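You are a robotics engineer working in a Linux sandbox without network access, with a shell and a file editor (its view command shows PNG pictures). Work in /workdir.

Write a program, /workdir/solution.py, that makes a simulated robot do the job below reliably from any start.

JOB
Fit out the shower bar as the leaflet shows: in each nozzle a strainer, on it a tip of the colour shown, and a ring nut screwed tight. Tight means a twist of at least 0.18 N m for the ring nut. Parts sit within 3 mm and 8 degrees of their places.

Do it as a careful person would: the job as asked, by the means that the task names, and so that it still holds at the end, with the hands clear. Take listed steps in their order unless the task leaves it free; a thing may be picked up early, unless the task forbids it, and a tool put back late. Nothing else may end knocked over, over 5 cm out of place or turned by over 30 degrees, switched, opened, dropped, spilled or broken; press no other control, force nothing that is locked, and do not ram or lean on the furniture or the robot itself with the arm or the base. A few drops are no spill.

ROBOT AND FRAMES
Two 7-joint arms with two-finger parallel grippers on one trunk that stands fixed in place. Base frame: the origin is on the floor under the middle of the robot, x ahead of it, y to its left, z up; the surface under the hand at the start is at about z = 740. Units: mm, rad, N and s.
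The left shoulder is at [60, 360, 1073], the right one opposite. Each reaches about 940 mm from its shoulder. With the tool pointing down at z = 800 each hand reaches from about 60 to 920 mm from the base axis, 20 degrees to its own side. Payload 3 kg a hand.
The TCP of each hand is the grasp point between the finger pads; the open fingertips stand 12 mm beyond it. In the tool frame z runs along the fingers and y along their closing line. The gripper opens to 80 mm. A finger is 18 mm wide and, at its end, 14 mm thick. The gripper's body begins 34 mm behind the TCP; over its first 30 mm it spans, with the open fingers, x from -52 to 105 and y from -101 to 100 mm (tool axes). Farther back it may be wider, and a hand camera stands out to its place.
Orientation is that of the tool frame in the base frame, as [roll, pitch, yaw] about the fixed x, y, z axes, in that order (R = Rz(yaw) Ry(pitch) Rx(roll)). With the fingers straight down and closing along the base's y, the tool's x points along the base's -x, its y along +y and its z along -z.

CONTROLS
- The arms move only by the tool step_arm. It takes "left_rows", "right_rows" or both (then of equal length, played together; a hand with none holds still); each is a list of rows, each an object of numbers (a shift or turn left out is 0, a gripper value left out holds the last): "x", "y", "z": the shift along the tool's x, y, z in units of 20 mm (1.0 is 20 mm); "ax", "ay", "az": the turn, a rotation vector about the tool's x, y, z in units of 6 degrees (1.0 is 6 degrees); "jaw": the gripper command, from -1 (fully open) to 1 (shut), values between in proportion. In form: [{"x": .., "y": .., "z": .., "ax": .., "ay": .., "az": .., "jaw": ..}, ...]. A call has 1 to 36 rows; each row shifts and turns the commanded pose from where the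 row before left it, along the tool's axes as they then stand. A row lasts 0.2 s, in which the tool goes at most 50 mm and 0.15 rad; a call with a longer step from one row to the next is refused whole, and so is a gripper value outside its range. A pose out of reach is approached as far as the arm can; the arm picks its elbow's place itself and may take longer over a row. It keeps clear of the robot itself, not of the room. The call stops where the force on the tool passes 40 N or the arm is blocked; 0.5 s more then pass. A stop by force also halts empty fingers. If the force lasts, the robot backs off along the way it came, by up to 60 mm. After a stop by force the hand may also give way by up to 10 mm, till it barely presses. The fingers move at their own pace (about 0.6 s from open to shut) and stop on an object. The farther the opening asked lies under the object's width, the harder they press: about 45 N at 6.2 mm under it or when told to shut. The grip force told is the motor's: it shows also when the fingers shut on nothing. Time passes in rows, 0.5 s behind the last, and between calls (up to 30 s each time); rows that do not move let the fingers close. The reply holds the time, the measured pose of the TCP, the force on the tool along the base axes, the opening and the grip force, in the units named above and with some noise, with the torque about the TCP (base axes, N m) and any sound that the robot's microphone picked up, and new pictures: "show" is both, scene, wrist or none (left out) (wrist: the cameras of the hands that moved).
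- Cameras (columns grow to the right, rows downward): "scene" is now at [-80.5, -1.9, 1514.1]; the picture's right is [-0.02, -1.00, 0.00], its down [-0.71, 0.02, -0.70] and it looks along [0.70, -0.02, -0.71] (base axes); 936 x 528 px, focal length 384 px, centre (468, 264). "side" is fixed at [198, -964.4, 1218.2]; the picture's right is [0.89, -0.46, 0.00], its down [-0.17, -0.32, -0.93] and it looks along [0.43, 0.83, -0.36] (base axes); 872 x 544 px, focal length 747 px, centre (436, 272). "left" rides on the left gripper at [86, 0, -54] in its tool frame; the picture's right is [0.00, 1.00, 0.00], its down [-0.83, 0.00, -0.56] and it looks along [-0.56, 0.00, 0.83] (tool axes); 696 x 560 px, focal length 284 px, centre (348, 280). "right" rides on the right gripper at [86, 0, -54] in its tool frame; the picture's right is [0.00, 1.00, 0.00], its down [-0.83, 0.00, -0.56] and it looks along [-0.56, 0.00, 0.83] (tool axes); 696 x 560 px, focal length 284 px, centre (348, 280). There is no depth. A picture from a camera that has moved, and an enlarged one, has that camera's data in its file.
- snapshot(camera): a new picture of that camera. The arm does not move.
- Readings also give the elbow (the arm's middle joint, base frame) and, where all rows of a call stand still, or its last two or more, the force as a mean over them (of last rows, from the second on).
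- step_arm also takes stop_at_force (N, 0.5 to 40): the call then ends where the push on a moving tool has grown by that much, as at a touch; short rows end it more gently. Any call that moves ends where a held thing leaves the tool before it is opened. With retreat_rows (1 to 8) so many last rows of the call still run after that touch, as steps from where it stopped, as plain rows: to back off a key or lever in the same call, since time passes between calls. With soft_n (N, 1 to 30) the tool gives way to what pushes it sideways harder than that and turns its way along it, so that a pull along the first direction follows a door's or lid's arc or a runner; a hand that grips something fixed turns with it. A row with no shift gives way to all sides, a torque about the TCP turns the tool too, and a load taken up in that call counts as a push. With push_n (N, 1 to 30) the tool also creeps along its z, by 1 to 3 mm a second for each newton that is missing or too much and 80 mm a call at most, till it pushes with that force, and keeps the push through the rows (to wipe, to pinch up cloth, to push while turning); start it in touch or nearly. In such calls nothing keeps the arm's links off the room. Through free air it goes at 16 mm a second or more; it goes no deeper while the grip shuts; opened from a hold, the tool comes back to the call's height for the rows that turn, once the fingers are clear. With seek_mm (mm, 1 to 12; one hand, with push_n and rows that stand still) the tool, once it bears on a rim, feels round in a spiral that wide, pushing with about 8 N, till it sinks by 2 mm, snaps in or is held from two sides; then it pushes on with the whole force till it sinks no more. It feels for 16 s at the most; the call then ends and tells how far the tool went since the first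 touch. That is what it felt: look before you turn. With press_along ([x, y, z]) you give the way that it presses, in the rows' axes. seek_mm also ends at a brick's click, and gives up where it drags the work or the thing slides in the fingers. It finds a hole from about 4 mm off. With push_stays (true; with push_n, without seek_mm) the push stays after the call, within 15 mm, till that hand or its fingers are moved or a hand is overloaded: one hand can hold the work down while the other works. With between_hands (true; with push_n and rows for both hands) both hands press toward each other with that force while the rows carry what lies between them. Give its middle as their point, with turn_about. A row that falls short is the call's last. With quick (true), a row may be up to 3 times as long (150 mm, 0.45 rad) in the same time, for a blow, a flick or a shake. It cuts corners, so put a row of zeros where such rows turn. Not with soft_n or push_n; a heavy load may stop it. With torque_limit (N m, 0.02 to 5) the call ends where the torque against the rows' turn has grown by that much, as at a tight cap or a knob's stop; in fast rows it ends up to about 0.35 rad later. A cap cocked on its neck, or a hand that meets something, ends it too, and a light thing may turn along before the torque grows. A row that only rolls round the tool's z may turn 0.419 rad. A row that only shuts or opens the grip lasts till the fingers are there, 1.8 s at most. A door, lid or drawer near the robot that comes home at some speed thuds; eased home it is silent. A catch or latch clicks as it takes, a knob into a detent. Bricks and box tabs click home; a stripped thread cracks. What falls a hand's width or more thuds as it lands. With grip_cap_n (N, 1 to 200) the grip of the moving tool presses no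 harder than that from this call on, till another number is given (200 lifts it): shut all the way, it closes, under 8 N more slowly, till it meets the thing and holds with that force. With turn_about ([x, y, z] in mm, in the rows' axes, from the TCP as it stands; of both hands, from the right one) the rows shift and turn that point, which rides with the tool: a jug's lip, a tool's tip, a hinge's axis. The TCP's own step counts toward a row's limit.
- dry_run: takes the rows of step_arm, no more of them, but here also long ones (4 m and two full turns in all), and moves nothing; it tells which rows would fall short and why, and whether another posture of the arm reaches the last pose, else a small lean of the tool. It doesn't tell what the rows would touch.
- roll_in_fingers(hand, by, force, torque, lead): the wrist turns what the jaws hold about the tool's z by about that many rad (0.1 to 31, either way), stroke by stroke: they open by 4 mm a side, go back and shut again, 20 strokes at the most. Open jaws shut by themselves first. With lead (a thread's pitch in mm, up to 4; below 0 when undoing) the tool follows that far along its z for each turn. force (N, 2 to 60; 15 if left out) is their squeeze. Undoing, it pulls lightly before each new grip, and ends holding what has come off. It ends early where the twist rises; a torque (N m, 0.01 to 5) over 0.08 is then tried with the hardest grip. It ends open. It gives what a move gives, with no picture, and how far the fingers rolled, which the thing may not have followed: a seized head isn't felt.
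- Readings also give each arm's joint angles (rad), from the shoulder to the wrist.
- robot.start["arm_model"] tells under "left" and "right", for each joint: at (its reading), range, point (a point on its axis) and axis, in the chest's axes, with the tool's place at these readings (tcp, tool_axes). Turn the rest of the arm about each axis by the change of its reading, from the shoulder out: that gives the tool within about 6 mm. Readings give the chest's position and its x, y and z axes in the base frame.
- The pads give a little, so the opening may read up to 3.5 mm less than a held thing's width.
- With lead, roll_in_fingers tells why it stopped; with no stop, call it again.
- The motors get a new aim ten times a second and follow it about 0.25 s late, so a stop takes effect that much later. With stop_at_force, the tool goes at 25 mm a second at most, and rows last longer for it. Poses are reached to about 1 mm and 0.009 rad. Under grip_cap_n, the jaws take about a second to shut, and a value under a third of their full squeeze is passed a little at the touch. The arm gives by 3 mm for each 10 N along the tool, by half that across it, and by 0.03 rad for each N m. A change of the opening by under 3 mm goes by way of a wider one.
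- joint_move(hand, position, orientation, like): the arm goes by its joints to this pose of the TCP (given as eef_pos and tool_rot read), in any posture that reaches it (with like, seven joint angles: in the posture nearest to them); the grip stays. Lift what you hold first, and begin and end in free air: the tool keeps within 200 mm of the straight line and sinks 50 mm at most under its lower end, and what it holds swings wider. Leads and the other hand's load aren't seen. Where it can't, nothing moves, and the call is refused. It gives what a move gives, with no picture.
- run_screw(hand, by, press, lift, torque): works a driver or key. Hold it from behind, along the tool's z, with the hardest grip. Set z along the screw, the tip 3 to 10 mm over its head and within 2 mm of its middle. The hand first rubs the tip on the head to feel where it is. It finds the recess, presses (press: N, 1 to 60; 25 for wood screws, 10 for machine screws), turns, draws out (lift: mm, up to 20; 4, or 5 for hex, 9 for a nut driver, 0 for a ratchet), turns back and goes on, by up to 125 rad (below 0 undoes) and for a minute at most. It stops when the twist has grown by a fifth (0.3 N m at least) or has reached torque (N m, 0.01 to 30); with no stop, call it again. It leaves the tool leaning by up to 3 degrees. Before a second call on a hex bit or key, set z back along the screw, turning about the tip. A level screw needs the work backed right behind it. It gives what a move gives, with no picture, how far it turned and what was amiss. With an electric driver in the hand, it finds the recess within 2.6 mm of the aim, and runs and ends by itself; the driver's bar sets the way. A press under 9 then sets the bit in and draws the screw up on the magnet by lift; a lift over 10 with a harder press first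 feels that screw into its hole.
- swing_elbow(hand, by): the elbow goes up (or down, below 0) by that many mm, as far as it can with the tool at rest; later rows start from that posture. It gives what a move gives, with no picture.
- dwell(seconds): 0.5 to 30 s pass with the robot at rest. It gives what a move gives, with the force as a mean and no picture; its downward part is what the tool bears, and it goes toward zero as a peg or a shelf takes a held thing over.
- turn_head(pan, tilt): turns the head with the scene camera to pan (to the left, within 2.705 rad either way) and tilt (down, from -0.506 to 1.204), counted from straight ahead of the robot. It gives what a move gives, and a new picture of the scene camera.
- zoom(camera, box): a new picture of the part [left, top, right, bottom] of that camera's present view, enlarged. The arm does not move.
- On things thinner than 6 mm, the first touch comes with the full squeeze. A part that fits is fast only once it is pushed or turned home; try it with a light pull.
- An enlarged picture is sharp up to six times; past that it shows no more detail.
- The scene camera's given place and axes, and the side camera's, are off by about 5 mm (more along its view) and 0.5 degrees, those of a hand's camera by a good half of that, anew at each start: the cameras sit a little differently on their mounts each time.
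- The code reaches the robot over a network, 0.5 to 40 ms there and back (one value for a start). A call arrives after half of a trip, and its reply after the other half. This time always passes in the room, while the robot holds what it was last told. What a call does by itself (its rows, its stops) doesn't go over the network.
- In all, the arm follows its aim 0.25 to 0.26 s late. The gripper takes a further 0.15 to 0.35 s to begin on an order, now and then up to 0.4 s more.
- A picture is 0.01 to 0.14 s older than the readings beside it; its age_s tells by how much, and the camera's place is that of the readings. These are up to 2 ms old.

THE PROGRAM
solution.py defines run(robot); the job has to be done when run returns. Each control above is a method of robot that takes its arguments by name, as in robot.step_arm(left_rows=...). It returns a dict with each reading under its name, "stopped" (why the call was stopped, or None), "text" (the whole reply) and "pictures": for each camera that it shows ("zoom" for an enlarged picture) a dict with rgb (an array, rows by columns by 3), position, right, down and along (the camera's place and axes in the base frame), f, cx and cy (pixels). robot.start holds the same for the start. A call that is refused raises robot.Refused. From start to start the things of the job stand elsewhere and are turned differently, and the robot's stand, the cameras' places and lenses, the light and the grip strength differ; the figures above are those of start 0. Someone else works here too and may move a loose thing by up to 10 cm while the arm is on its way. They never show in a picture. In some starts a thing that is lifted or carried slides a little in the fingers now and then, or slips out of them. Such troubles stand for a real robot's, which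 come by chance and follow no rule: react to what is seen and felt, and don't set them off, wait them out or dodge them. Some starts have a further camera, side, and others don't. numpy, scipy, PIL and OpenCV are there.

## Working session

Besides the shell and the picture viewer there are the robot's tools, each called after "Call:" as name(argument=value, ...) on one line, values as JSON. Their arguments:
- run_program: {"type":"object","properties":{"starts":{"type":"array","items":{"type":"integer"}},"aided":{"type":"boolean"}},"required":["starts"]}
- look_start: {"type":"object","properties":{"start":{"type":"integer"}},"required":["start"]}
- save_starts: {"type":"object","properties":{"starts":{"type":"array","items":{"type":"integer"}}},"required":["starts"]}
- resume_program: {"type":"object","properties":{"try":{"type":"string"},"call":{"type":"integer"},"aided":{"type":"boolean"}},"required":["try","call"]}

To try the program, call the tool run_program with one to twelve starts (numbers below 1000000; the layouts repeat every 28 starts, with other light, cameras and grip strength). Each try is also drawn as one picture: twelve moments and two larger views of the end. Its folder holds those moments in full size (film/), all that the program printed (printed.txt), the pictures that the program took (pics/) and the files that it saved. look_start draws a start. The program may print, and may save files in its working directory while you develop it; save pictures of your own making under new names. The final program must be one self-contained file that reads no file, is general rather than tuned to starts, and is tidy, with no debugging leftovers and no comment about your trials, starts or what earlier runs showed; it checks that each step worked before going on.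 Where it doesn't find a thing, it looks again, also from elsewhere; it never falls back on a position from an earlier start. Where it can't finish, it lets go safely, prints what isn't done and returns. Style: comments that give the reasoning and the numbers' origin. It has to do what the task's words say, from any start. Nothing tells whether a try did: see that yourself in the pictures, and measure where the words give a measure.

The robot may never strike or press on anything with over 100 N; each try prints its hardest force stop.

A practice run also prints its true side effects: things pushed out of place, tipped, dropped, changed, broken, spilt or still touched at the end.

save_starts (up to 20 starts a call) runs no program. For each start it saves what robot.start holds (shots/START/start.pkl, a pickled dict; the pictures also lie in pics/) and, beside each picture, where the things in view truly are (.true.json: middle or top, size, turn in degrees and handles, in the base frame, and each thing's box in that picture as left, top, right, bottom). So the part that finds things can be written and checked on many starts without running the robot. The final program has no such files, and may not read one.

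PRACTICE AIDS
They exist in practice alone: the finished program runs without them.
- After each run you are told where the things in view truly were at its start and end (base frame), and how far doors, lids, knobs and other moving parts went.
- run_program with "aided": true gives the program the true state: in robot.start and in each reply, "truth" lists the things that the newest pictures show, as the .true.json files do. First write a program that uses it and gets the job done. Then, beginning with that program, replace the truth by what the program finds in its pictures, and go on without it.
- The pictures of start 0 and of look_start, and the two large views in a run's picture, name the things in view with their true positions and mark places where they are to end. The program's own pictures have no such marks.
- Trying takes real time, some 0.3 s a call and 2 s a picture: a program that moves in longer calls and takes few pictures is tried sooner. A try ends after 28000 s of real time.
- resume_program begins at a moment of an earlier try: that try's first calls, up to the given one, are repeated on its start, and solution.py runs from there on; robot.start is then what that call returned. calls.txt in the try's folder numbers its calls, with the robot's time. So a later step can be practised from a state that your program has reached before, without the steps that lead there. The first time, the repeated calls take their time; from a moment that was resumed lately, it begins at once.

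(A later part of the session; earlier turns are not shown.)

```bash
cd /workdir && ls && wc -l src/*.py && cat src/70_job.py
```

```text
exp
lib0.py
old
pics
runs
shots
solution.py
src
start0
tmp
tools
   80 src/10_base.py
  111 src/15_parts.py
  267 src/20_vision.py
  287 src/30_arm.py
  236 src/40_bench.py
  192 src/50_moves.py
  269 src/60_plan.py
  475 src/70_job.py
 1917 total


# ---------------------------------------------------------------------------------------------
# The job
# ---------------------------------------------------------------------------------------------

# The leaflet's steps 2 to 6: which parts go on which nozzles, and as which layer.
LEAFLET = [('green', (0, 1, 2, 3, 4), 0), ('red', (0, 4), 1), ('yellow', (1, 3), 1), ('blue', (2,), 1),
           ('black', (0, 1, 2, 3, 4), 2)]
NAME = {'green': 'strainer', 'red': 'red tip', 'yellow': 'yellow tip', 'blue': 'blue tip', 'black': 'ring nut'}
SEEN = 0.3                               # edge support: right poses give 0.4 and more, wrong ones under 0.2
EXAMINED = 0.2                           # mm of doubt left after a close look from two sides
SQUEEZE = 20                             # N: firm, and the pads do not yet tip a part over their edge
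# Stopped no higher than this over its seat, a part is past the edge of what it goes into or onto.
ENTERED = {STRAINER: 14.0, TIP: 3.2, NUT: 2.6}
PUSH = 8.0                               # N: enough for a chamfer to draw the hand a mm aside
THREAD_PITCH = 2.0
# N m. Twists are read to about 0.1 while the pads bear on the nut's ribs, so the third highest
# reading counts, and the aim is well over the 0.18 that the job asks for.
TWIST_FELT, TWIST_ENOUGH, TWIST_AIM, TWIST_LIMIT = 0.15, 0.24, 0.33, 0.65
# A nut meets its seat two whole turns after it was put on, so its ribs then stand as they did at
# first. From there the twist grows by about 0.02 N m a degree. A nut that bears a twist without
# having gone this far past its seat has merely snagged.
PAST_SEAT = (12 * DEG, 27 * DEG)


class Job:

    def __init__(self, robot):
        self.robot = robot
        self.crew = Crew(robot)
        self.bench = self.crew.bench
        self.planner = Planner(self.crew)
        self.first_ribs = {}             # for each nut on a nozzle, how it stood before it was turned
        self.twists = {}                 # for each nut that is screwed home, the twist that it has borne
        self.held = self.carrier = None   # the part in the fingers (tool frame), and the arm that has it
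        self.last_at = np.array([600.0, 0.0, BENCH_Z])       # where to look first for a missing part

    # --- what is left to do ---

    def open_nozzles(self, colour):
        return [i for c, nozzles, layer in LEAFLET if c == colour for i in nozzles if len(self.bench.stacks[i]) <= layer]

    def missing(self):
        return [colour for colour in SHAPE
                if sum(p.colour == colour for p in self.bench.loose) < len(self.open_nozzles(colour))]

    def left_to_do(self):
        return ([f'no {NAME[colour]} on nozzle {i + 1}' for colour in SHAPE for i in self.open_nozzles(colour)]
                + [f'nut {i + 1} is not tight' for i, stack in enumerate(self.bench.stacks)
                   if len(stack) == 3 and self.twists.get(i, 0) < TWIST_ENOUGH])

    def run(self):
        try:
            self.crew.get_bearings()
            # Fifteen parts and five nuts to turn make 20 steps; the rest is for mishaps.
            for _ in range(90):
                if len(self.twists) == 5:
                    break
                try:
                    self.step()
                except Trouble as trouble:
                    print(trouble)
                    self.free_hands()
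        except Exception as reason:      # whatever ends the work, the hands are freed and taken away
            print('Stopping:', reason)
        self.stand_back()
        print('Not done (nozzles from the right): ' + ', '.join(self.left_to_do()) if self.left_to_do()
              else 'The shower bar is fitted out.')

    def step(self):
        for index, stack in enumerate(self.bench.stacks):
            if len(stack) == 3 and index not in self.twists:
                return self.screw(index)
        if self.missing():
            self.search()
        awkward = [part for part in self.bench.loose if self.is_awkward(part)]
        for part in awkward:             # every mm counts there
            if part.doubt > 1:
                return self.examine(part)
        move = self.next_move(awkward)
        if self.fetch(move):
            self.put_down() if move.nozzle is None else self.fit(move)

    def is_awkward(self, part):
        """Has it fallen, or will no plain grip do for it once the nozzles are filled?"""
        nozzles = [self.bench.nozzle(i).foot for i in range(5)]
        fitted = [Block(at, 0, (0, 0), NOZZLE_Z + height, radius) for at in nozzles for height, radius in ((31, 9), (21, 19))]
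        return part.tilt > STANDING or not self.planner.can_pick(part, self.bench.fixed_blocks() + fitted)

    def next_move(self, awkward):
        # Awkward parts are brought into the open first, while the bar is still low.
        for part in awkward:
            move = self.planner.relay(part)
            if move.arm:
                return move
        # Like parts go to the nozzles in their order from right to left, which spares hand-overs.
        colour = next(colour for colour, _, _ in LEAFLET if self.open_nozzles(colour))
        nozzles = self.open_nozzles(colour)
        parts = sorted((p for p in self.bench.loose if p.colour == colour), key=lambda p: p.doubt)[:len(nozzles)]
        parts.sort(key=lambda p: p.foot[1])
        moves = [self.planner.direct(part, index) for part, index in zip(parts, nozzles)]
        best = min(moves, key=lambda move: move.cost + 0.5 * self.crew.is_parked(move.arm))
        if best.cost > 8:
            # Going by way of the bench helps only a part that is not yet standing free.
            best = min([best] + [self.planner.relay(p) for p in parts if p not in awkward and not self.stands_free(p)],
                       key=lambda move: move.cost)
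        if best.arm:
            return best
        # Perhaps a neighbour is in the way.
        for part in self.bench.loose:
            if any(0 < length(part.middle - other.middle) < 70 for other in parts):
                move = self.planner.relay(part)
                if move.arm:
                    return move
        raise GiveUp(f'no hand can get at a {NAME[colour]}')

    def stands_free(self, part):
        blocks = self.bench.blocks([part])
        return part.tilt < STANDING and all(
            self.planner.pick(arm, part, 0.0, blocks)[0] < 1 and self.planner.pick(arm, part, -21 * DEG, blocks)[0] < 4
            for arm in self.crew.arms)

    # --- finding parts ---

    def search(self):
        """Look over the bench, from near the last trouble outwards, till no part is missing:
        first facing the bar, then along it from either side."""
        self.bench.ghosts.clear()
        points = [self.bench.bar.point(x, y) for x in (-330, -170, -10) for y in (-450, -150, 150, 450)]
        points = [at_height(self.last_at, BENCH_Z)] + sorted(points, key=lambda point: length(point - self.last_at))
        for turned in (0, 80, -80):
            for point in points:
                arm = self.crew.nearest_arm(point)
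                if self.crew.hover(arm, point, 260, turned * DEG):
                    self.bench.update(arm.look())
                if not self.missing():
                    return
        raise GiveUp('nowhere to be seen: ' + ', '.join(NAME[colour] for colour in self.missing()))

    def examine(self, part):
        """Look closely from two sides at a part that is not as expected, and note how it lies."""
        arm = self.crew.nearest_arm(part.foot)
        for sides in ((-45, 45), (-100, 0), (0, 100)):
            views, patches = [], []
            for turned in sides:
                self.crew.hover(arm, part.core, 100, turned * DEG, -7 * DEG)
                view = arm.look(part.core, 48)
                scale, expected = view.camera.scale(part.core), view.camera.project(part.core)
                found = [(length(pixels_of(patch).mean(0) - expected) / scale, patch)
                         for patch in view.patches(part.colour, self.bench.blind(view, part.colour))
                         if patch.sum() > (0.8 * part.shape.radius * scale) ** 2]
                views.append(view)
                patches += [min(found, key=lambda entry: entry[0])[1]] if found else []
            fits = [fit_part(views, part, (3, 3, 3, 0.1, 0.1, 0.1), 5)]
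            fits += [any_pose(views, patches, part.colour)] if len(patches) == 2 else []
            seen, support = max(fits, key=lambda fit: fit[1])
            if support > SEEN - 0.03:
                part.take_pose(seen)
                part.doubt = EXAMINED
                self.bench.loose = [p for p in self.bench.loose
                                    if p.colour != part.colour or length(p.core - part.core) > 14]
                if not self.accept(part):
                    self.bench.loose.append(part)
                return
            if not patches:
                break
        self.bench.loose.remove(part)
        self.bench.ghosts.append(part)

    def accept(self, part):
        """Count the part as fitted if it sits where one like it belongs, however it got there.
        The limits are a little inside the 3 mm and 8 degrees that the job allows."""
        index = self.bench.nozzle_under(part)
        if index is None or (part.colour, len(self.bench.stacks[index])) not in [
                (colour, layer) for colour, nozzles, layer in LEAFLET if index in nozzles]:
            return False
        seat = self.bench.nozzle(index).foot + SEAT[part.shape] * UP
        if length(part.foot - seat) > 2.8 or part.tilt > 6 * DEG:
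            return False
        self.bench.stacks[index].append(Part(part.colour, at_height(part.foot, seat[2]), UP))
        return True

    # --- handling parts ---

    def fetch(self, move):
        """Pick the part up. Returns False if it is not as the plan took it to be."""
        arm, part, skin = move.arm, move.part, hand_skin(move.opening)
        self.last_at, planned = part.foot, part.copy()

        def follow_part():
            """The planned grip, shifted to where the part is now, if it can still be had."""
            pose = move.pick.shifted((part.middle - planned.middle) * LEVEL)
            gap, was = (clearance(p, skin, self.bench.blocks([part])) for p in (pose, move.pick))
            free = gap > min(SAFE_GAP, was) - 1 and arm.spare_reach(pose) > 0.5
            return pose if free and part.axis @ planned.axis > 0.98 else None

        # Someone may have moved it, or set another part beside it: a wide look from above first.
        self.reach(arm, self.crew.lifted(move.pick, skin), move.pick, opening=move.opening)
        self.bench.update(arm.look())
        if part not in self.bench.loose or not follow_part():
            return False
        self.reach(arm, follow_part().shifted(40 * UP), move.pick, straight=True)
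        view = arm.look(part.middle, 32)
        seen, support = fit_part([view], part, (4, 4, 0.15, 0.005, 0.005, 0.2), 6)
        if part.shape is NUT and part.tilt < STANDING:       # upside down, it has the same outline
            flipped = Part(part.colour, seen.foot + NUT.height * seen.axis, -seen.axis)
            support *= support > fit_part([view], flipped, (1, 1, 0.15, 0, 0, 0), 2)[1]
        # From this pose the bar may hide the part; then what was seen from elsewhere has to do.
        if part.doubt > EXAMINED or (support > SEEN and length(seen.middle - part.middle) > 1.5):
            if support < SEEN:
                self.examine(part)
                return False
            part.take_pose(seen)
        pick = follow_part()
        if not pick:
            return False

        self.reach(arm, pick.shifted(30 * UP), move.pick, straight=True)
        arm.settle(pick.shifted(30 * UP))
        # After a touch near the end of the way, the pads may still have enough of the part.
        if not arm.slide(-30 * UP, 4, stop_at_force=5):
            arm.settle(pick)
        if purchase(part, arm.pose) > 1:
            arm.grip(0, SQUEEZE)

        def leave_it(reason):
            part.doubt = 5.0
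            self.planner.failed.append((arm, pick))
            arm.grip(move.opening)
            return Trouble(f'the {NAME[part.colour]} {reason}')

        if not 10 < arm.opening < opening_for(part, pick.yaw, 1.3):
            raise leave_it('is not between the fingers')
        # While the part still rests on the bench its height is known, so one picture tells just
        # how it sits in the fingers.
        view = arm.look(part.middle, 32)
        seen, support = fit_part([view], part, (1.5, 1.5, 0.15, 0.02, 0.02, 0.15), 3)
        way_out = self.bench.way_out(part)
        if (way_out.any() and arm.slide(way_out + UP, 2, stop_at_force=12)) or arm.slide(20 * UP, 5, stop_at_force=12):
            raise leave_it('does not come up')
        self.held, self.carrier = in_hand(seen if support > SEEN else part, view.hand_tcp, view.hand_axes), arm
        self.bench.loose.remove(part)
        return True

    def reach(self, arm, pose, plan, straight=False, **options):
        """Go to a pose of a plan. A plan is given up after one knock, or two poses not reached."""
        try:
            self.crew.check(arm, pose, arm.follow([pose], 25)) if straight else self.crew.travel(arm, pose, **options)
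        except Trouble:
            stop = arm.reply['stopped']
            self.planner.failed += [(arm, plan)] * (2 if is_knock(stop) else 0 if stop else 1)
            raise

    def carry(self, pose, plan):
        skin = np.concatenate([hand_skin(round(self.carrier.opening)), self.held.hoops(self.held.shape.section, 12)])
        self.reach(self.carrier, pose, plan, skin=skin)

    def check_grip(self, view):
        """Bring the held part's pose up to date. If it slips, it sinks or pivots between the pads.
        Returns False if the picture does not show it about where it was."""
        hand = turn(self.carrier.pose.yaw * UP)
        seen, support = fit_part([view], held_at(self.held, view.hand_tcp, view.hand_axes),
                                 (0.3, 0.3, 2.5, 0.01, 0.06, 0), 6, hand, view.hand_tcp - 5 * UP)
        if support > SEEN:
            self.held = in_hand(seen, view.hand_tcp, view.hand_axes)
        return support > SEEN

    def let_go(self):
        """Open and rise straight off the part. Returns it as it was left."""
        arm = self.carrier
        part = held_at(self.held, arm.tcp, arm.axes)
        self.held = None
        arm.grip(arm.opening + 14)
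        arm.slide(40 * UP, 10)
        return part

    def put_down(self):
        """Stand the held part on a free spot, or lay it there."""
        arm = self.carrier
        for final in (False, True):      # planned anew after a look at how it hangs now
            spots = self.planner.free_spots(arm.tcp) if not final else [spot]
            put = self.planner.set_down(arm, self.held, arm.pose, spots, self.bench.blocks())[1]
            if put is None:
                raise GiveUp('no room to put a part down')
            spot = at_height(put.carry(self.held.middle), BENCH_Z)
            if not final or abs(put.yaw - arm.pose.yaw) + abs(put.lean - arm.pose.lean) > 8 * DEG:
                self.carry(put.shifted(25 * UP), put)
            if not final:
                self.check_grip(arm.look(held_at(self.held, arm.tcp, arm.axes).middle, 32))
        self.reach(arm, put.shifted(25 * UP), put, straight=True)
        arm.settle(put.shifted(25 * UP))
        if not arm.slide(-18 * UP, 3, stop_at_force=4):
            arm.slide(-8 * UP, 1, stop_at_force=2.5)
        part = self.let_go()
        if part.tilt < RIGHTS_ITSELF[part.shape] + 5 * DEG:
            part = Part(part.colour, at_height(part.foot, BENCH_Z), UP)
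        part.doubt = 5.0
        self.last_at = part.foot
        self.bench.loose.append(part)

    def fit(self, move):
        """Put the held part on its nozzle, and see that it sits."""
        arm, index, shape = move.arm, move.nozzle, move.part.shape
        nozzle, stack = self.bench.nozzle(index), self.bench.stacks[index]
        below = stack[-1] if stack else nozzle
        mouth = below.foot[2] + below.shape.height           # where the part's foot first can touch
        seat = NOZZLE_Z + SEAT[shape]

        def over(point, z):
            """The pose that holds the part upright with its foot there."""
            pose = Pose(np.zeros(3), move.put.yaw, righting_lean(self.held))
            return pose.shifted(at_height(point, z) - pose.carry(self.held.foot))

        self.carry(over(below.foot, mouth + 30), move.put)
        # The arm strays by about as much as a tip has play, so a second go at the same aim often
        # does it; then the aim is varied, most of all along the line of sight.
        for ahead, aside in ((0, 0), (0, 0), (1, 0), (-1, 0), (0, 0.8), (0, -0.8), (2, 0), (-2, 0)):
            view = arm.look(at_height(below.foot, mouth + 22), 44)
            if not self.check_grip(view) or abs(righting_lean(self.held) - move.put.lean) > 8 * DEG:
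                raise Trouble(f'the {NAME[move.part.colour]} is no longer in the fingers as it was')
            seen, support = fit_part([view], below, (1, 1, 0.1, 0.01, 0.01, 0), 3, above=showing(below))
            if support < SEEN - 0.05 and stack:
                self.bench.loose.append(stack.pop())
                raise Trouble(f'the {NAME[below.colour]} on nozzle {index + 1} is out of its place')
            target = seen.foot + seen.axis * seen.shape.height if support > SEEN - 0.05 else below.foot
            if shape is NUT:             # it has to pass over both, and can push the tip along
                target = (target + nozzle.foot) / 2
            # Held part and target come from one picture; only their difference is used.
            target = target + arm.tcp - view.hand_tcp + turn(move.put.yaw * UP) @ [ahead, aside, 0]
            self.reach(arm, over(target, mouth + 3), move.put, straight=True)
            arm.settle(over(target, mouth + 3))
            depth = arm.tcp[2] - over(target, seat + RELEASE[shape]).tcp[2]
            stop = arm.slide(-depth * UP, 1, stop_at_force=PUSH)
            if arm.opening < 10:
                raise Trouble(f'the {NAME[move.part.colour]} has dropped')
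            if not stop or arm.tcp[2] < over(target, seat + ENTERED[shape]).tcp[2]:
                break
            self.reach(arm, over(target, mouth + 30), move.put, straight=True)
        else:
            raise Trouble(f'the {NAME[move.part.colour]} does not go onto nozzle {index + 1}')

        self.let_go()
        part = Part(move.part.colour, at_height(target, seat), UP)
        self.last_at = part.foot
        seen, support = fit_part([arm.look(part.middle, 32)], part, (0.7, 0.7, 0.7, 0.03, 0.03, 0), 5, above=showing(part))
        if not (support > SEEN and self.accept(seen)):
            self.bench.loose.append(part)
            self.examine(part)

    def screw(self, index):
        """Run the nut down with a light grip, tighten it with a firm one, and see that it is home."""
        stack, home = self.bench.stacks[index], Part('black', self.bench.nozzle(index).foot + NUT_TIGHT * UP, UP)
        nut, plan = stack[2], self.planner.strokes(index)
        if plan is None:
            raise GiveUp(f'no hand can turn nut {index + 1}')
        arm, start, stroke = plan

        def round_nut(yaw):
            return Pose(start.tcp + (nut.foot[2] - home.foot[2]) * UP, yaw, start.lean)

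        def height_after(angle):
            return np.clip(nut.foot[2] + THREAD_PITCH * angle / (2 * math.pi), home.foot[2], NOZZLE_Z + SEAT[NUT])

        def take_hold(yaw, squeeze):
            self.crew.check(arm, round_nut(yaw), arm.follow([round_nut(yaw)], 6))
            arm.settle(round_nut(yaw))
            arm.grip(0, squeeze)
            if not 30 < arm.opening < 40:
                raise Trouble(f'the fingers do not find nut {index + 1}')

        def turn_nut(yaw, angle, squeeze, torque):
            """One stroke that follows the thread. Returns whether the torque ended it."""
            take_hold(yaw, squeeze)
            stop = arm.twist(angle, sink=nut.foot[2] - height_after(angle), torque_limit=torque)
            nut.foot[2] = height_after(arm.pose.yaw - yaw)
            arm.grip(SCREW_OPENING)
            return 'torque' in (stop or '')

        def tighten(aim):
            """Ease the nut off its seat, which frees it if it has snagged, and turn it on in steps
            of 2 degrees. The pads creep between two ribs, so there is room to meet two of those."""
            back = min(30 * DEG, stroke / 3)
            onward = min(60 * DEG, stroke - back)
            take_hold(np.clip(arm.pose.yaw, start.yaw - stroke + onward, start.yaw - back), 35)
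            arm.twist(back, pace=0.05)
            arm.twist(-back * 2 / 3, pace=0.05)
            twists = [0.0, 0.0]
            for count in range(round((back / 3 + onward) / (2 * DEG))):
                stop = arm.twist(-2 * DEG, pace=0.012)
                twists = sorted(twists + [arm.moment[2]])
                runs_free = count > 15 and twists[-1] < TWIST_FELT
                if stop or runs_free or twists[-3] > aim or twists[-1] > TWIST_LIMIT:
                    break
            arm.grip(SCREW_OPENING)
            return twists[-3]

        def run_down():
            """Running free the nut takes about 0.02 N m. At 15 N the pads slip at about 0.3 N m, so
            meeting the seat at speed does no harm. Two turns should do; three and a half may."""
            for _ in range(math.ceil(7 * math.pi / stroke)):
                if turn_nut(start.yaw, -stroke, 15, 0.14) and (twist := tighten(TWIST_AIM)) > TWIST_FELT:
                    return twist
            return tighten(TWIST_AIM)

        def look_at_nut():
            """From over the nut: note its height, and return the angle of its ribs."""
            self.reach(arm, start.shifted(35 * UP), start, opening=SCREW_OPENING)
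            view = arm.look(nut.middle, 32)
            seen, support = fit_part([view], nut, (0.5, 0.5, 3, 0.03, 0.03, 0), 6)
            seen = seen if support > SEEN else nut
            nut.foot[2] = seen.foot[2]
            return rib_angle(view, seen)

        def lower_hand():
            self.crew.check(arm, round_nut(start.yaw), arm.follow([round_nut(start.yaw)], 6, stop_at_force=8))

        first_ribs, twist = self.first_ribs.setdefault(index, look_at_nut()), 0.0
        for attempt in range(4):
            lower_hand()
            twist = tighten(TWIST_AIM + 0.04 * attempt) if twist > TWIST_FELT else run_down()
            arm.slide(40 * UP, 10)
            past = (first_ribs - look_at_nut()) % (30 * DEG)
            is_down = nut.foot[2] < home.foot[2] + 1.5
            if not is_down or (twist > TWIST_ENOUGH and PAST_SEAT[0] < past < PAST_SEAT[1]):
                break
        del self.first_ribs[index]
        if is_down:
            stack[2], self.twists[index] = home, twist
            return
        # Cocked, or never caught by the thread: undo it, to be lifted off and put on anew.
        lower_hand()
        for _ in range(math.ceil(5 * math.pi / stroke)):
            turn_nut(start.yaw - stroke, stroke, 35, 0.7)
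        arm.slide(40 * UP, 10)
        self.bench.loose.append(stack.pop())
        raise Trouble(f'nut {index + 1} did not screw home')

    # --- when something has gone wrong ---

    def free_hands(self):
        """Put down what is still held, and give what has fallen time to come to rest."""
        for _ in range(3):
            if self.held:
                self.carrier.note(self.robot.dwell(seconds=1.5))
                if self.carrier.opening < 10:
                    self.held, self.last_at = None, self.carrier.tcp
                    self.robot.dwell(seconds=2.0)
            if not self.held:
                break
            try:
                self.put_down()
            except Trouble as trouble:
                print(trouble)
        if self.held:
            raise GiveUp('a part cannot be put down')
        for arm in self.crew.arms:
            if arm.opening < 40 and arm.reply[arm.side + '_grip_force'] > 3:
                arm.grip(arm.opening + 14)

    def stand_back(self):
        for action in (self.free_hands, *(lambda arm=arm: self.crew.park(arm) for arm in self.crew.arms)):
            try:
                action()
            except (Trouble, GiveUp, self.robot.Refused) as reason:
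                print('While standing back:', reason)


def showing(part):
    """From what height a fitted part shows: a strainer's basket is down in the nozzle."""
    return 20.0 if part.shape is STRAINER else -1.0


def run(robot):
    Job(robot).run()
```

```bash
cd /workdir && cat src/10_base.py src/15_parts.py src/30_arm.py
```

```text
"""Fit out the shower bar: in each of its five nozzles a strainer, on that a tip, and a ring nut.

Everything is found with the two hand cameras. Wide pictures give the bar, the leaflet, the holder
and the loose parts by their colours. Enlarged ones give a part's pose to a few tenths of a mm, by
laying the edges of its known shape on them. The nozzles' rims, seen from several sides, serve to
set the cameras true.

The job then goes step by step in the leaflet's order, each step planned from what has been seen
last. A part is looked at before it is gripped, again in the fingers, and once more on its nozzle.
One that has been moved or has fallen is looked for, stood up if need be, and fitted afresh. A nut
counts as tight when it is down, has borne the twist, and is seen to have turned past its seat.
"""

import math
from contextlib import suppress
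from dataclasses import dataclass
from functools import cache
from itertools import product

import cv2
import numpy as np
from scipy.ndimage import map_coordinates
from scipy.optimize import least_squares, minimize
from scipy.spatial.transform import Rotation

# ---------------------------------------------------------------------------------------------
# Geometry (mm and rad, base frame)
# ---------------------------------------------------------------------------------------------

DEG = math.pi / 180
UP = np.array([0.0, 0.0, 1.0])
LEVEL = np.array([1.0, 1.0, 0.0])        # drops the height from a vector
BENCH_Z = 740.0


def length(v):
    return float(np.linalg.norm(v))


def unit(v):
    return v / (length(v) + 1e-9)


def turn(rotvec):
    return Rotation.from_rotvec(rotvec).as_matrix()


def rotvec(matrix):
    return Rotation.from_matrix(matrix).as_rotvec()


def wrap(angle, middle=0.0):
    return middle + (angle - middle + math.pi) % (2 * math.pi) - math.pi


def heading(angle):
    return np.array([math.cos(angle), math.sin(angle), 0.0])


def at_height(point, z):
    return np.array([point[0], point[1], z], float)


def tool_axes(yaw, lean):
    """Tool frame with a level closing line. At yaw 0 the hand's camera is on the robot's side;
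    lean 0 is fingers down, and more lowers the camera's side."""
    ahead, closing = heading(yaw), heading(yaw + math.pi / 2)
    along = math.sin(lean) * ahead - math.cos(lean) * UP
    return np.stack([-math.cos(lean) * ahead - math.sin(lean) * UP, closing, along], 1)


def frame_along(axis):
    """Some frame whose z is the axis."""
    x = np.cross([0.0, 1.0, 0.0] if abs(axis[1]) < 0.9 else [1.0, 0.0, 0.0], axis)
    x /= length(x)
    return np.stack([x, np.cross(axis, x), axis], 1)


def shortfall(value, wanted):
    return max(0.0, wanted - value)


# ---------------------------------------------------------------------------------------------
# The things of the job. Sizes were measured in enlarged hand camera pictures from several sides.
# ---------------------------------------------------------------------------------------------

class Shape:
    """A turned part, given by (radius, height over its foot) pairs.

    section goes round the cut face, rings are the edges that show crisply, flanks are the walls
    whose outline shows (the pads hold it by the last), and lumps are the convex pieces that carry
    the part's colour.
    """

    CELL = 0.1

    def __init__(self, section, rings, flanks=(), lumps=()):
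        self.rings, self.flanks, self.lumps = rings, flanks, lumps
        self.section = np.array(section, float)
        self.radius, self.height = self.section.max(0)
        # The cut face as a picture, mirrored about the axis and a shade thin, so that the
        # part's own skin does not count as hiding an edge.
        solid = np.zeros((600, 600), np.uint8)
        for side in (-1, 1):
            cv2.fillPoly(solid, [self._cells(self.section * [side, 1])], 1)
        self._solid = cv2.erode(solid, np.ones((5, 5), np.uint8))

    def _cells(self, pairs):
        return np.clip(np.round(pairs / self.CELL) + [300, 100], 0, 599).astype(np.int32)

    def edges(self, eye, above):
        """Points and tangents of the edges seen from the eye, all in the part's own frame."""
        points, tangents = [], []
        for r, z in self.rings:
            a = np.linspace(0, 2 * math.pi, int(5 * r) + 8, endpoint=False)
            points.append(np.stack([r * np.cos(a), r * np.sin(a), np.full_like(a, z)], 1))
            tangents.append(np.stack([-np.sin(a), np.cos(a), 0 * a], 1))
        for (r0, z0), (r1, z1) in self.flanks:
            cosine = (r0 + (r1 - r0) / (z1 - z0) * (eye[2] - z0)) / (length(eye[:2]) + 1e-6)
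            for side in (-1, 1) if abs(cosine) < 1 else ():
                out = heading(math.atan2(eye[1], eye[0]) + side * math.acos(cosine))
                line = np.linspace(r0 * out + z0 * UP, r1 * out + z1 * UP, int(z1 - z0))[1:-1]
                points.append(line)
                tangents.append(np.tile((r1 - r0) / (z1 - z0) * out + UP, (len(line), 1)))
        points, tangents = np.concatenate(points), np.concatenate(tangents)
        rays = (eye - points) / np.linalg.norm(eye - points, axis=1, keepdims=True)
        walk = points[:, None] + rays[:, None] * np.geomspace(0.6, 45, 24)[:, None]
        cells = self._cells(np.stack([np.hypot(walk[..., 0], walk[..., 1]), walk[..., 2]], -1))
        seen = ~self._solid[cells[..., 1], cells[..., 0]].any(1) & (points[:, 2] >= above)
        return points[seen], tangents[seen]


NOZZLE = Shape(section=[(9.52, -9), (13, -9), (13, -1.1), (11.92, 0), (9.52, 0)],
               rings=[(9.52, 0), (11.92, 0)])
STRAINER = Shape(
    section=[(0, 0), (7, 0), (7.9, 1), (7.9, 23), (10.9, 23), (10.9, 30.8), (10.2, 31.4), (4.4, 31.4), (4.4, 35.4),
             (3.7, 36.3), (0, 36.3)],
    rings=[(7.7, 1.2), (10.9, 22.8), (10.85, 30.8), (3.7, 36.3)],
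    flanks=[((7.9, 1), (7.9, 23)), ((10.9, 23), (10.9, 31))],
    lumps=[[(10.9, 23), (10.9, 31)], [(4.4, 31), (4.2, 36)]])
TIP = Shape(
    section=[(5, 0), (11, 0), (11, 4), (8, 4), (8, 18), (6.4, 22), (2.5, 22), (2.5, 6), (5, 6)],
    rings=[(5, 0), (11, 0), (11, 4), (6.4, 22), (2.5, 22)],
    flanks=[((8, 4), (8, 18))],
    lumps=[[(11, 0), (11, 4)], [(8, 4), (8, 18), (6.4, 22)]])
NUT = Shape(
    section=[(13.3, 0), (16.5, 0), (17.6, 1.5), (17.6, 24), (16.5, 25.6), (8.6, 25.6), (8.6, 22), (13.3, 22)],
    rings=[(13.3, 0), (16.5, 0), (16.5, 25.6), (8.6, 25.6)],
    flanks=[((18.2, 1.5), (18.2, 24))],
    lumps=[[(16.5, 0), (18.2, 1.5), (18.2, 24), (16.5, 25.6)]])
SHAPE = {'green': STRAINER, 'red': TIP, 'yellow': TIP, 'blue': TIP, 'black': NUT}


@dataclass(eq=False)
class Part:
    colour: str
    foot: np.ndarray
    axis: np.ndarray                     # from the foot to the top
    doubt: float = 0.5                   # how far off the place may be, mm

    @property
    def shape(self):
        return SHAPE.get(self.colour, NOZZLE)

    @property
    def middle(self):
        return self.foot + self.axis * self.shape.height / 2

    @property
    def core(self):
        """Middle of what carries the colour: a strainer has it on its collar only."""
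        return self.foot + self.axis * 28 if self.shape is STRAINER else self.middle

    @property
    def tilt(self):
        return math.acos(np.clip(self.axis[2], -1, 1))

    def hoops(self, pairs, n=24):
        """Points round the part at these (radius, height) pairs."""
        a = np.linspace(0, 2 * math.pi, n, endpoint=False)
        local = [np.stack([r * np.cos(a), r * np.sin(a), np.full(n, z)], 1) for r, z in pairs]
        return self.foot + np.concatenate(local) @ frame_along(self.axis).T

    def moved(self, shift=0.0, rotation=np.eye(3), pivot=0.0):
        return Part(self.colour, pivot + shift + rotation @ (self.foot - pivot), rotation @ self.axis)

    def copy(self):
        return self.moved()

    def take_pose(self, other):
        self.foot, self.axis, self.doubt = other.foot, other.axis, other.doubt


# ---------------------------------------------------------------------------------------------
# The arms
# ---------------------------------------------------------------------------------------------

CAMERA_PLACE = np.array([86.0, 0.0, -54.0])


def swept(outline, y0, y1, spacing=2.0):
    """Points on a line through (x, z) corners of the tool frame, swept from y0 to y1."""
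    line = np.concatenate([np.linspace(a, b, math.ceil(math.dist(a, b) / spacing) + 1)
                           for a, b in zip(outline, outline[1:])])
    return np.array([(x, y, z) for y in np.linspace(y0, y1, math.ceil(abs(y1 - y0) / (2.5 * spacing)) + 1)
                     for x, z in line])


# The hand's underside, from the robot's description, pictures of its profile and touches on the bar.
HAND_BODY = np.concatenate([
    swept([(-27, -105), (-19, -60), (-17.5, -37), (-15, -34.5), (15, -34.5), (17.5, -37), (19, -60), (27, -105)], -101, 101),
    swept([(-52, -84), (-52, -45), (-20, -45)], -18, 18),                                       # plug
    swept([(28, -87), (77, -66)], -6, 6),                                                       # stalk
    swept([(73, -63), (95, -50), (110, -71), (90, -86)], -14, 14),                              # camera
    swept([(-46, -250), (-46, -110), (46, -110), (46, -250)], -96, 96, 12)])                    # wrist


def fingers(opening, spacing=2.0, margin=0.0):
    """Each finger in three steps: 18 x 14 mm at its end, and cranked outwards above the pad."""
    steps = ((9.0, 14, 12, -8), (9.5, 19, -8, -15), (10.5, 25, -15, -35))     # half width, thickness, from z, to z
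    return [swept([(-x - margin, z1), (-x - margin, z0 + margin), (x + margin, z0 + margin), (x + margin, z1)],
                  side * (opening / 2 - margin), side * (opening / 2 + y + margin), spacing)
            for x, y, z0, z1 in steps for side in (-1, 1)]


@cache
def hand_skin(opening):
    return np.concatenate([HAND_BODY] + fingers(opening))


def clearance(pose, skin, blocks):
    """The gap between the hand and the nearest block, as far as it is under 16 mm."""
    points, gap = pose.carry(skin), 16.0
    for block in blocks:
        # Every 29th point is enough to tell a block that is far off.
        if block.clearance(points[::29]) < gap + 30:
            near = points if block.slope else points[points[:, 2] < block.top + block.dome + max(gap, 0)]
            gap = min(gap, block.clearance(near)) if len(near) else gap
    return gap


@dataclass
class Pose:
    tcp: np.ndarray
    yaw: float = 0.0
    lean: float = 0.0

    @property
    def axes(self):
        return tool_axes(self.yaw, self.lean)

    def shifted(self, shift):
        return Pose(self.tcp + shift, self.yaw, self.lean)

    def carry(self, points):
        """From the tool frame to the base frame."""
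        return self.tcp + points @ self.axes.T

    def steps_to(self, other, pace):
        """Poses on the straight way to the other, `pace` mm and 0.13 rad apart at most."""
        shift, yaw, lean = other.tcp - self.tcp, other.yaw - self.yaw, other.lean - self.lean
        count = max(1, math.ceil(max(length(shift) / pace, math.hypot(yaw, lean) / 0.13)))
        return [Pose(self.tcp + s * shift, self.yaw + s * yaw, self.lean + s * lean)
                for s in np.arange(1, count + 1) / count]


class Arm:
    """One arm with its gripper and its camera."""

    def __init__(self, robot, side):
        self.robot, self.side = robot, side
        self.sign = 1 if side == 'left' else -1
        self.shoulder = np.array([60.0, 360.0 * self.sign, 1073.0])
        self.mount = np.zeros(6)         # how the camera really sits, see Crew.calibrate
        self.offset = np.zeros(3)        # from this arm's figures to the frame both arms share
        self.wood = np.zeros(3)
        self.wall_y = 520.0              # as near as it can be, till the bar tells where it is
        picture = robot.start['pictures'][side]
        told = self.told_camera(picture)
        # The pose readings and the camera's told place differ by a steady mm or two.
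        self.bias = np.zeros(3)
        self.note(robot.start)
        self.bias = told.origin - self.tcp - self.axes @ CAMERA_PLACE
        self.lens = Camera(CAMERA_PLACE, self.axes.T @ told.axes, told.f, told.centre)
        self.size = np.array(picture['rgb'].shape[1::-1])
        self.forget_aim()

    # --- readings ---

    def note(self, reply):
        self.reply = reply
        self.axes = Rotation.from_euler('xyz', reply[self.side + '_tool_rot']).as_matrix()
        self.opening = reply[self.side + '_gripper_width']
        self.force = np.array(reply[self.side + '_wrist_force'])
        self.moment = np.array(reply[self.side + '_moment'])

    @property
    def tcp(self):
        return self.reply[self.side + '_eef_pos'] + self.bias + self.offset

    @property
    def pose(self):
        yaw = wrap(math.atan2(-self.axes[0, 1], self.axes[1, 1]), self.middle_yaw(self.tcp))
        return Pose(self.tcp, yaw, math.atan2(self.axes[:, 2] @ heading(yaw), -self.axes[2, 2]))

    def forget_aim(self):
        """Rows count from the commanded pose. After a stop that is the measured one."""
        self.aim_tcp, self.aim_axes = self.tcp - self.offset, self.axes

    # --- reach ---

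    def azimuth(self, point):
        return math.atan2(point[1] - self.shoulder[1], point[0] - self.shoulder[0])

    def middle_yaw(self, point):
        """The last joint turns 164 degrees each way from here, by the arm model's ranges."""
        return self.azimuth(point) - self.sign * 45 * DEG

    def posture(self, pose):
        """The arm at this pose with its elbow on top: the places of elbow and wrist from the shoulder,
        the sine of the wrist's downward bend, and the last joint's angle from its middle.

        By the arm model the upper arm is 327 mm long and the forearm 393, with its axis 12 degrees
        steeper. From the wrist a crank goes 88 mm on to the tool's axis, 207 mm over the TCP.
        """
        axes = pose.axes
        span = pose.tcp - 207 * axes[:, 2] - self.shoulder
        crank = unit(unit(span * LEVEL) @ axes[:, :2])
        for _ in range(3):               # crank and forearm set each other's direction
            wrist = span - 88 * axes[:, :2] @ crank
            ahead, reach = unit(wrist * LEVEL), length(wrist)
            pitch = (math.asin(wrist[2] / reach) - 12 * DEG
                     - math.acos(min(1.0, (393 ** 2 - 327 ** 2 + reach ** 2) / (2 * 393 * reach))))
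            bend = axes[:, 2] @ (math.sin(pitch) * ahead - math.cos(pitch) * UP)
            if bend < 0:
                break
            crank = unit(0.2 * crank + (math.cos(pitch) * ahead + math.sin(pitch) * UP) @ axes[:, :2])
        elbow = wrist - 393 * (math.cos(pitch + 12 * DEG) * ahead + math.sin(pitch + 12 * DEG) * UP)
        roll = wrap(-math.atan2(crank[1], -crank[0]), pose.yaw - self.azimuth(pose.tcp)) + self.sign * 45 * DEG
        return elbow, wrist, bend, roll

    def spare_reach(self, pose):
        """How far the pose is from the arm's limits, in mm or what counts as such. A wrist that is
        nearly straight makes the elbow swing wide; the elbow's housing stands out by 90 mm."""
        elbow, wrist, bend, roll = self.posture(pose)
        return min(719 - length(wrist), length(wrist) - 280, 200 * (bend - 0.1), (164 - abs(roll) / DEG) / 1.6,
                   self.wall_y - self.shoulder[1] - elbow[1] - 130)

    # --- moving ---

    def rows(self, frames):
        """Rows that take the commanded pose through these (tcp, axes)."""
        rows, tcp, axes = [], self.aim_tcp + self.offset, self.aim_axes
        for next_tcp, next_axes in frames:
            step = np.append(axes.T @ (next_tcp - tcp) / 20, rotvec(axes.T @ next_axes) / (6 * DEG))
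            rows.append(dict(zip(('x', 'y', 'z', 'ax', 'ay', 'az'), np.round(step, 5).tolist())))
            tcp, axes = next_tcp, next_axes
        return rows

    def play(self, frames, opening=None, **options):
        """Run through the frames, a row each. Returns why the robot stopped, or None."""
        for first in range(0, len(frames), 36):
            batch = frames[first:first + 36]
            rows = self.rows(batch)
            if opening is not None:
                rows[0]['jaw'] = 1 - opening / 40
            self.note(self.robot.step_arm(**{self.side + '_rows': rows}, **options))
            self.aim_tcp, self.aim_axes = batch[-1][0] - self.offset, batch[-1][1]
            if self.reply['stopped']:
                self.forget_aim()
                return self.reply['stopped']
        return None

    def follow(self, poses, pace=40.0, **options):
        """Straight legs through the poses. A row's rest at each keeps the arm from cutting the
        corner, and two at the end let it come to rest for a picture."""
        # Long turns and stops of the other arm shift the commanded pose unseen, while the measured
        # one is off by a mm: halfway between the two is the best guess.
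        self.aim_tcp = (self.aim_tcp + self.tcp - self.offset) / 2
        self.aim_axes = turn(rotvec(self.axes @ self.aim_axes.T) / 2) @ self.aim_axes
        steps = []
        for start, end in zip([self.pose] + poses, poses):
            if length(end.tcp - start.tcp) + 100 * length(rotvec(end.axes @ start.axes.T)) > 2:
                steps += start.steps_to(end, pace) + [end]
        frames, stop = [(step.tcp, step.axes) for step in steps + poses[-1:]], None
        while frames and not stop:       # in pieces, as the elbow may wander by 30 mm a row
            count = max(2, min(int(self.raise_elbow() / 30), 14))
            stop, frames = self.play(frames[:count], **options), frames[count:]
        return stop

    def slide(self, shift, pace, **options):
        """A straight move from the commanded pose, which keeps what settle has made up for."""
        count = max(1, math.ceil(length(shift) / pace))
        start = self.aim_tcp + self.offset
        return self.play([(start + shift * (k + 1) / count, self.aim_axes) for k in range(count)], **options)

    def settle(self, pose):
        """The arm comes to rest in steps of about 1 mm and 0.009 rad: go to the nearest."""
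        for _ in range(5):
            shift, spin = pose.tcp - self.tcp, rotvec(pose.axes @ self.axes.T)
            shift = np.where(abs(shift) > [0.55, 0.55, 1.2], np.round(shift), 0)
            spin = np.where(abs(spin) > 0.0065, spin, 0)
            if not (shift.any() or spin.any()) or length(shift) > 20 or length(spin) > 0.1:
                return
            if self.play([(self.aim_tcp + self.offset + shift, turn(spin) @ self.aim_axes)]):
                return

    def twist(self, angle, pace=0.14, sink=0.0, **options):
        """Turn about the vertical through the TCP (anticlockwise from above) and sink meanwhile."""
        count = max(1, math.ceil(abs(angle) / pace))
        tcp, axes = self.aim_tcp + self.offset, self.aim_axes
        return self.play([(tcp - s * sink * UP, turn(s * angle * UP) @ axes)
                          for s in np.arange(1, count + 1) / count], **options)

    def raise_elbow(self):
        """Left to itself the elbow wanders sideways, towards the wall or a joint's limit. Returns
        the room that it then has."""
        def room():
            return self.wall_y - self.reply[self.side + '_elbow'][1] - 100

        left = np.cross(UP, unit(self.posture(self.pose)[1] * LEVEL))
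        if not -100 < (self.reply[self.side + '_elbow'] - self.shoulder) @ left < np.clip(room() - 70, 25, 100):
            self.note(self.robot.swing_elbow(hand=self.side, by=200))
            self.forget_aim()
        return room()

    @property
    def shoulder_twist(self):
        return abs(self.reply[self.side + '_joint angles'][2])

    def untwist(self):
        """While the upper arm passes the vertical, the first and third joints may wind up against
        each other, and the first then soon meets its limit. With the upper arm upright they
        unwind without anything else moving much."""
        joints = list(self.reply[self.side + '_joint angles'])
        like = [joints[0] + joints[2], 0.0, 0.0] + joints[3:]
        with suppress(self.robot.Refused):       # then nothing has moved, and the arm works on as it is
            self.note(self.robot.joint_move(hand=self.side, position=list(self.reply[self.side + '_eef_pos']),
                                            orientation=list(self.reply[self.side + '_tool_rot']), like=like))
            self.forget_aim()

    def grip(self, opening, squeeze=200):
        self.slide(np.zeros(3), 1, opening=opening, grip_cap_n=squeeze)

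    # --- looking ---

    def told_camera(self, picture):
        axes = np.stack([picture['right'], picture['down'], picture['along']], 1)
        return Camera(picture['position'] + self.offset, axes, float(picture['f']),
                      np.array([picture['cx'], picture['cy']], float))

    def camera_at(self, tcp, axes):
        lens = self.lens
        return Camera(tcp + axes @ lens.origin, axes @ lens.axes, lens.f, lens.centre).remounted(self.mount)

    def view(self, picture, opening):
        told = self.told_camera(picture)
        view = View(picture['rgb'], told.remounted(self.mount), self.wood)
        view.hand_axes = told.axes @ self.lens.axes.T
        view.hand_tcp = told.origin - view.hand_axes @ CAMERA_PLACE
        lumps = fingers(opening, 50, 2.0) + [swept([(-21, -44), (-21, -35), (21, -35), (21, -44)], -101, 101, 50)]
        view.hidden = view.cover([view.hand_tcp + lump @ view.hand_axes.T for lump in lumps])
        return view

    def snapshot(self):
        return self.robot.snapshot(camera=self.side)['pictures'][self.side]

    def zoom(self, point, radius):
        """An enlarged picture of all within `radius` of the point, six times at most."""
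        camera = self.camera_at(self.tcp, self.axes)
        share = np.clip(2 * radius * camera.scale(point) / self.size[1], 1 / 6, 1)
        half = self.size * share / 2
        middle = np.clip(camera.project(point), half, self.size - half)
        box = np.round(np.append(middle - half, middle + half)).astype(int).tolist()
        return self.robot.zoom(camera=self.side, box=box)['pictures']['zoom']

    def look(self, point=None, radius=None):
        return self.view(self.snapshot() if point is None else self.zoom(point, radius), self.opening)
```

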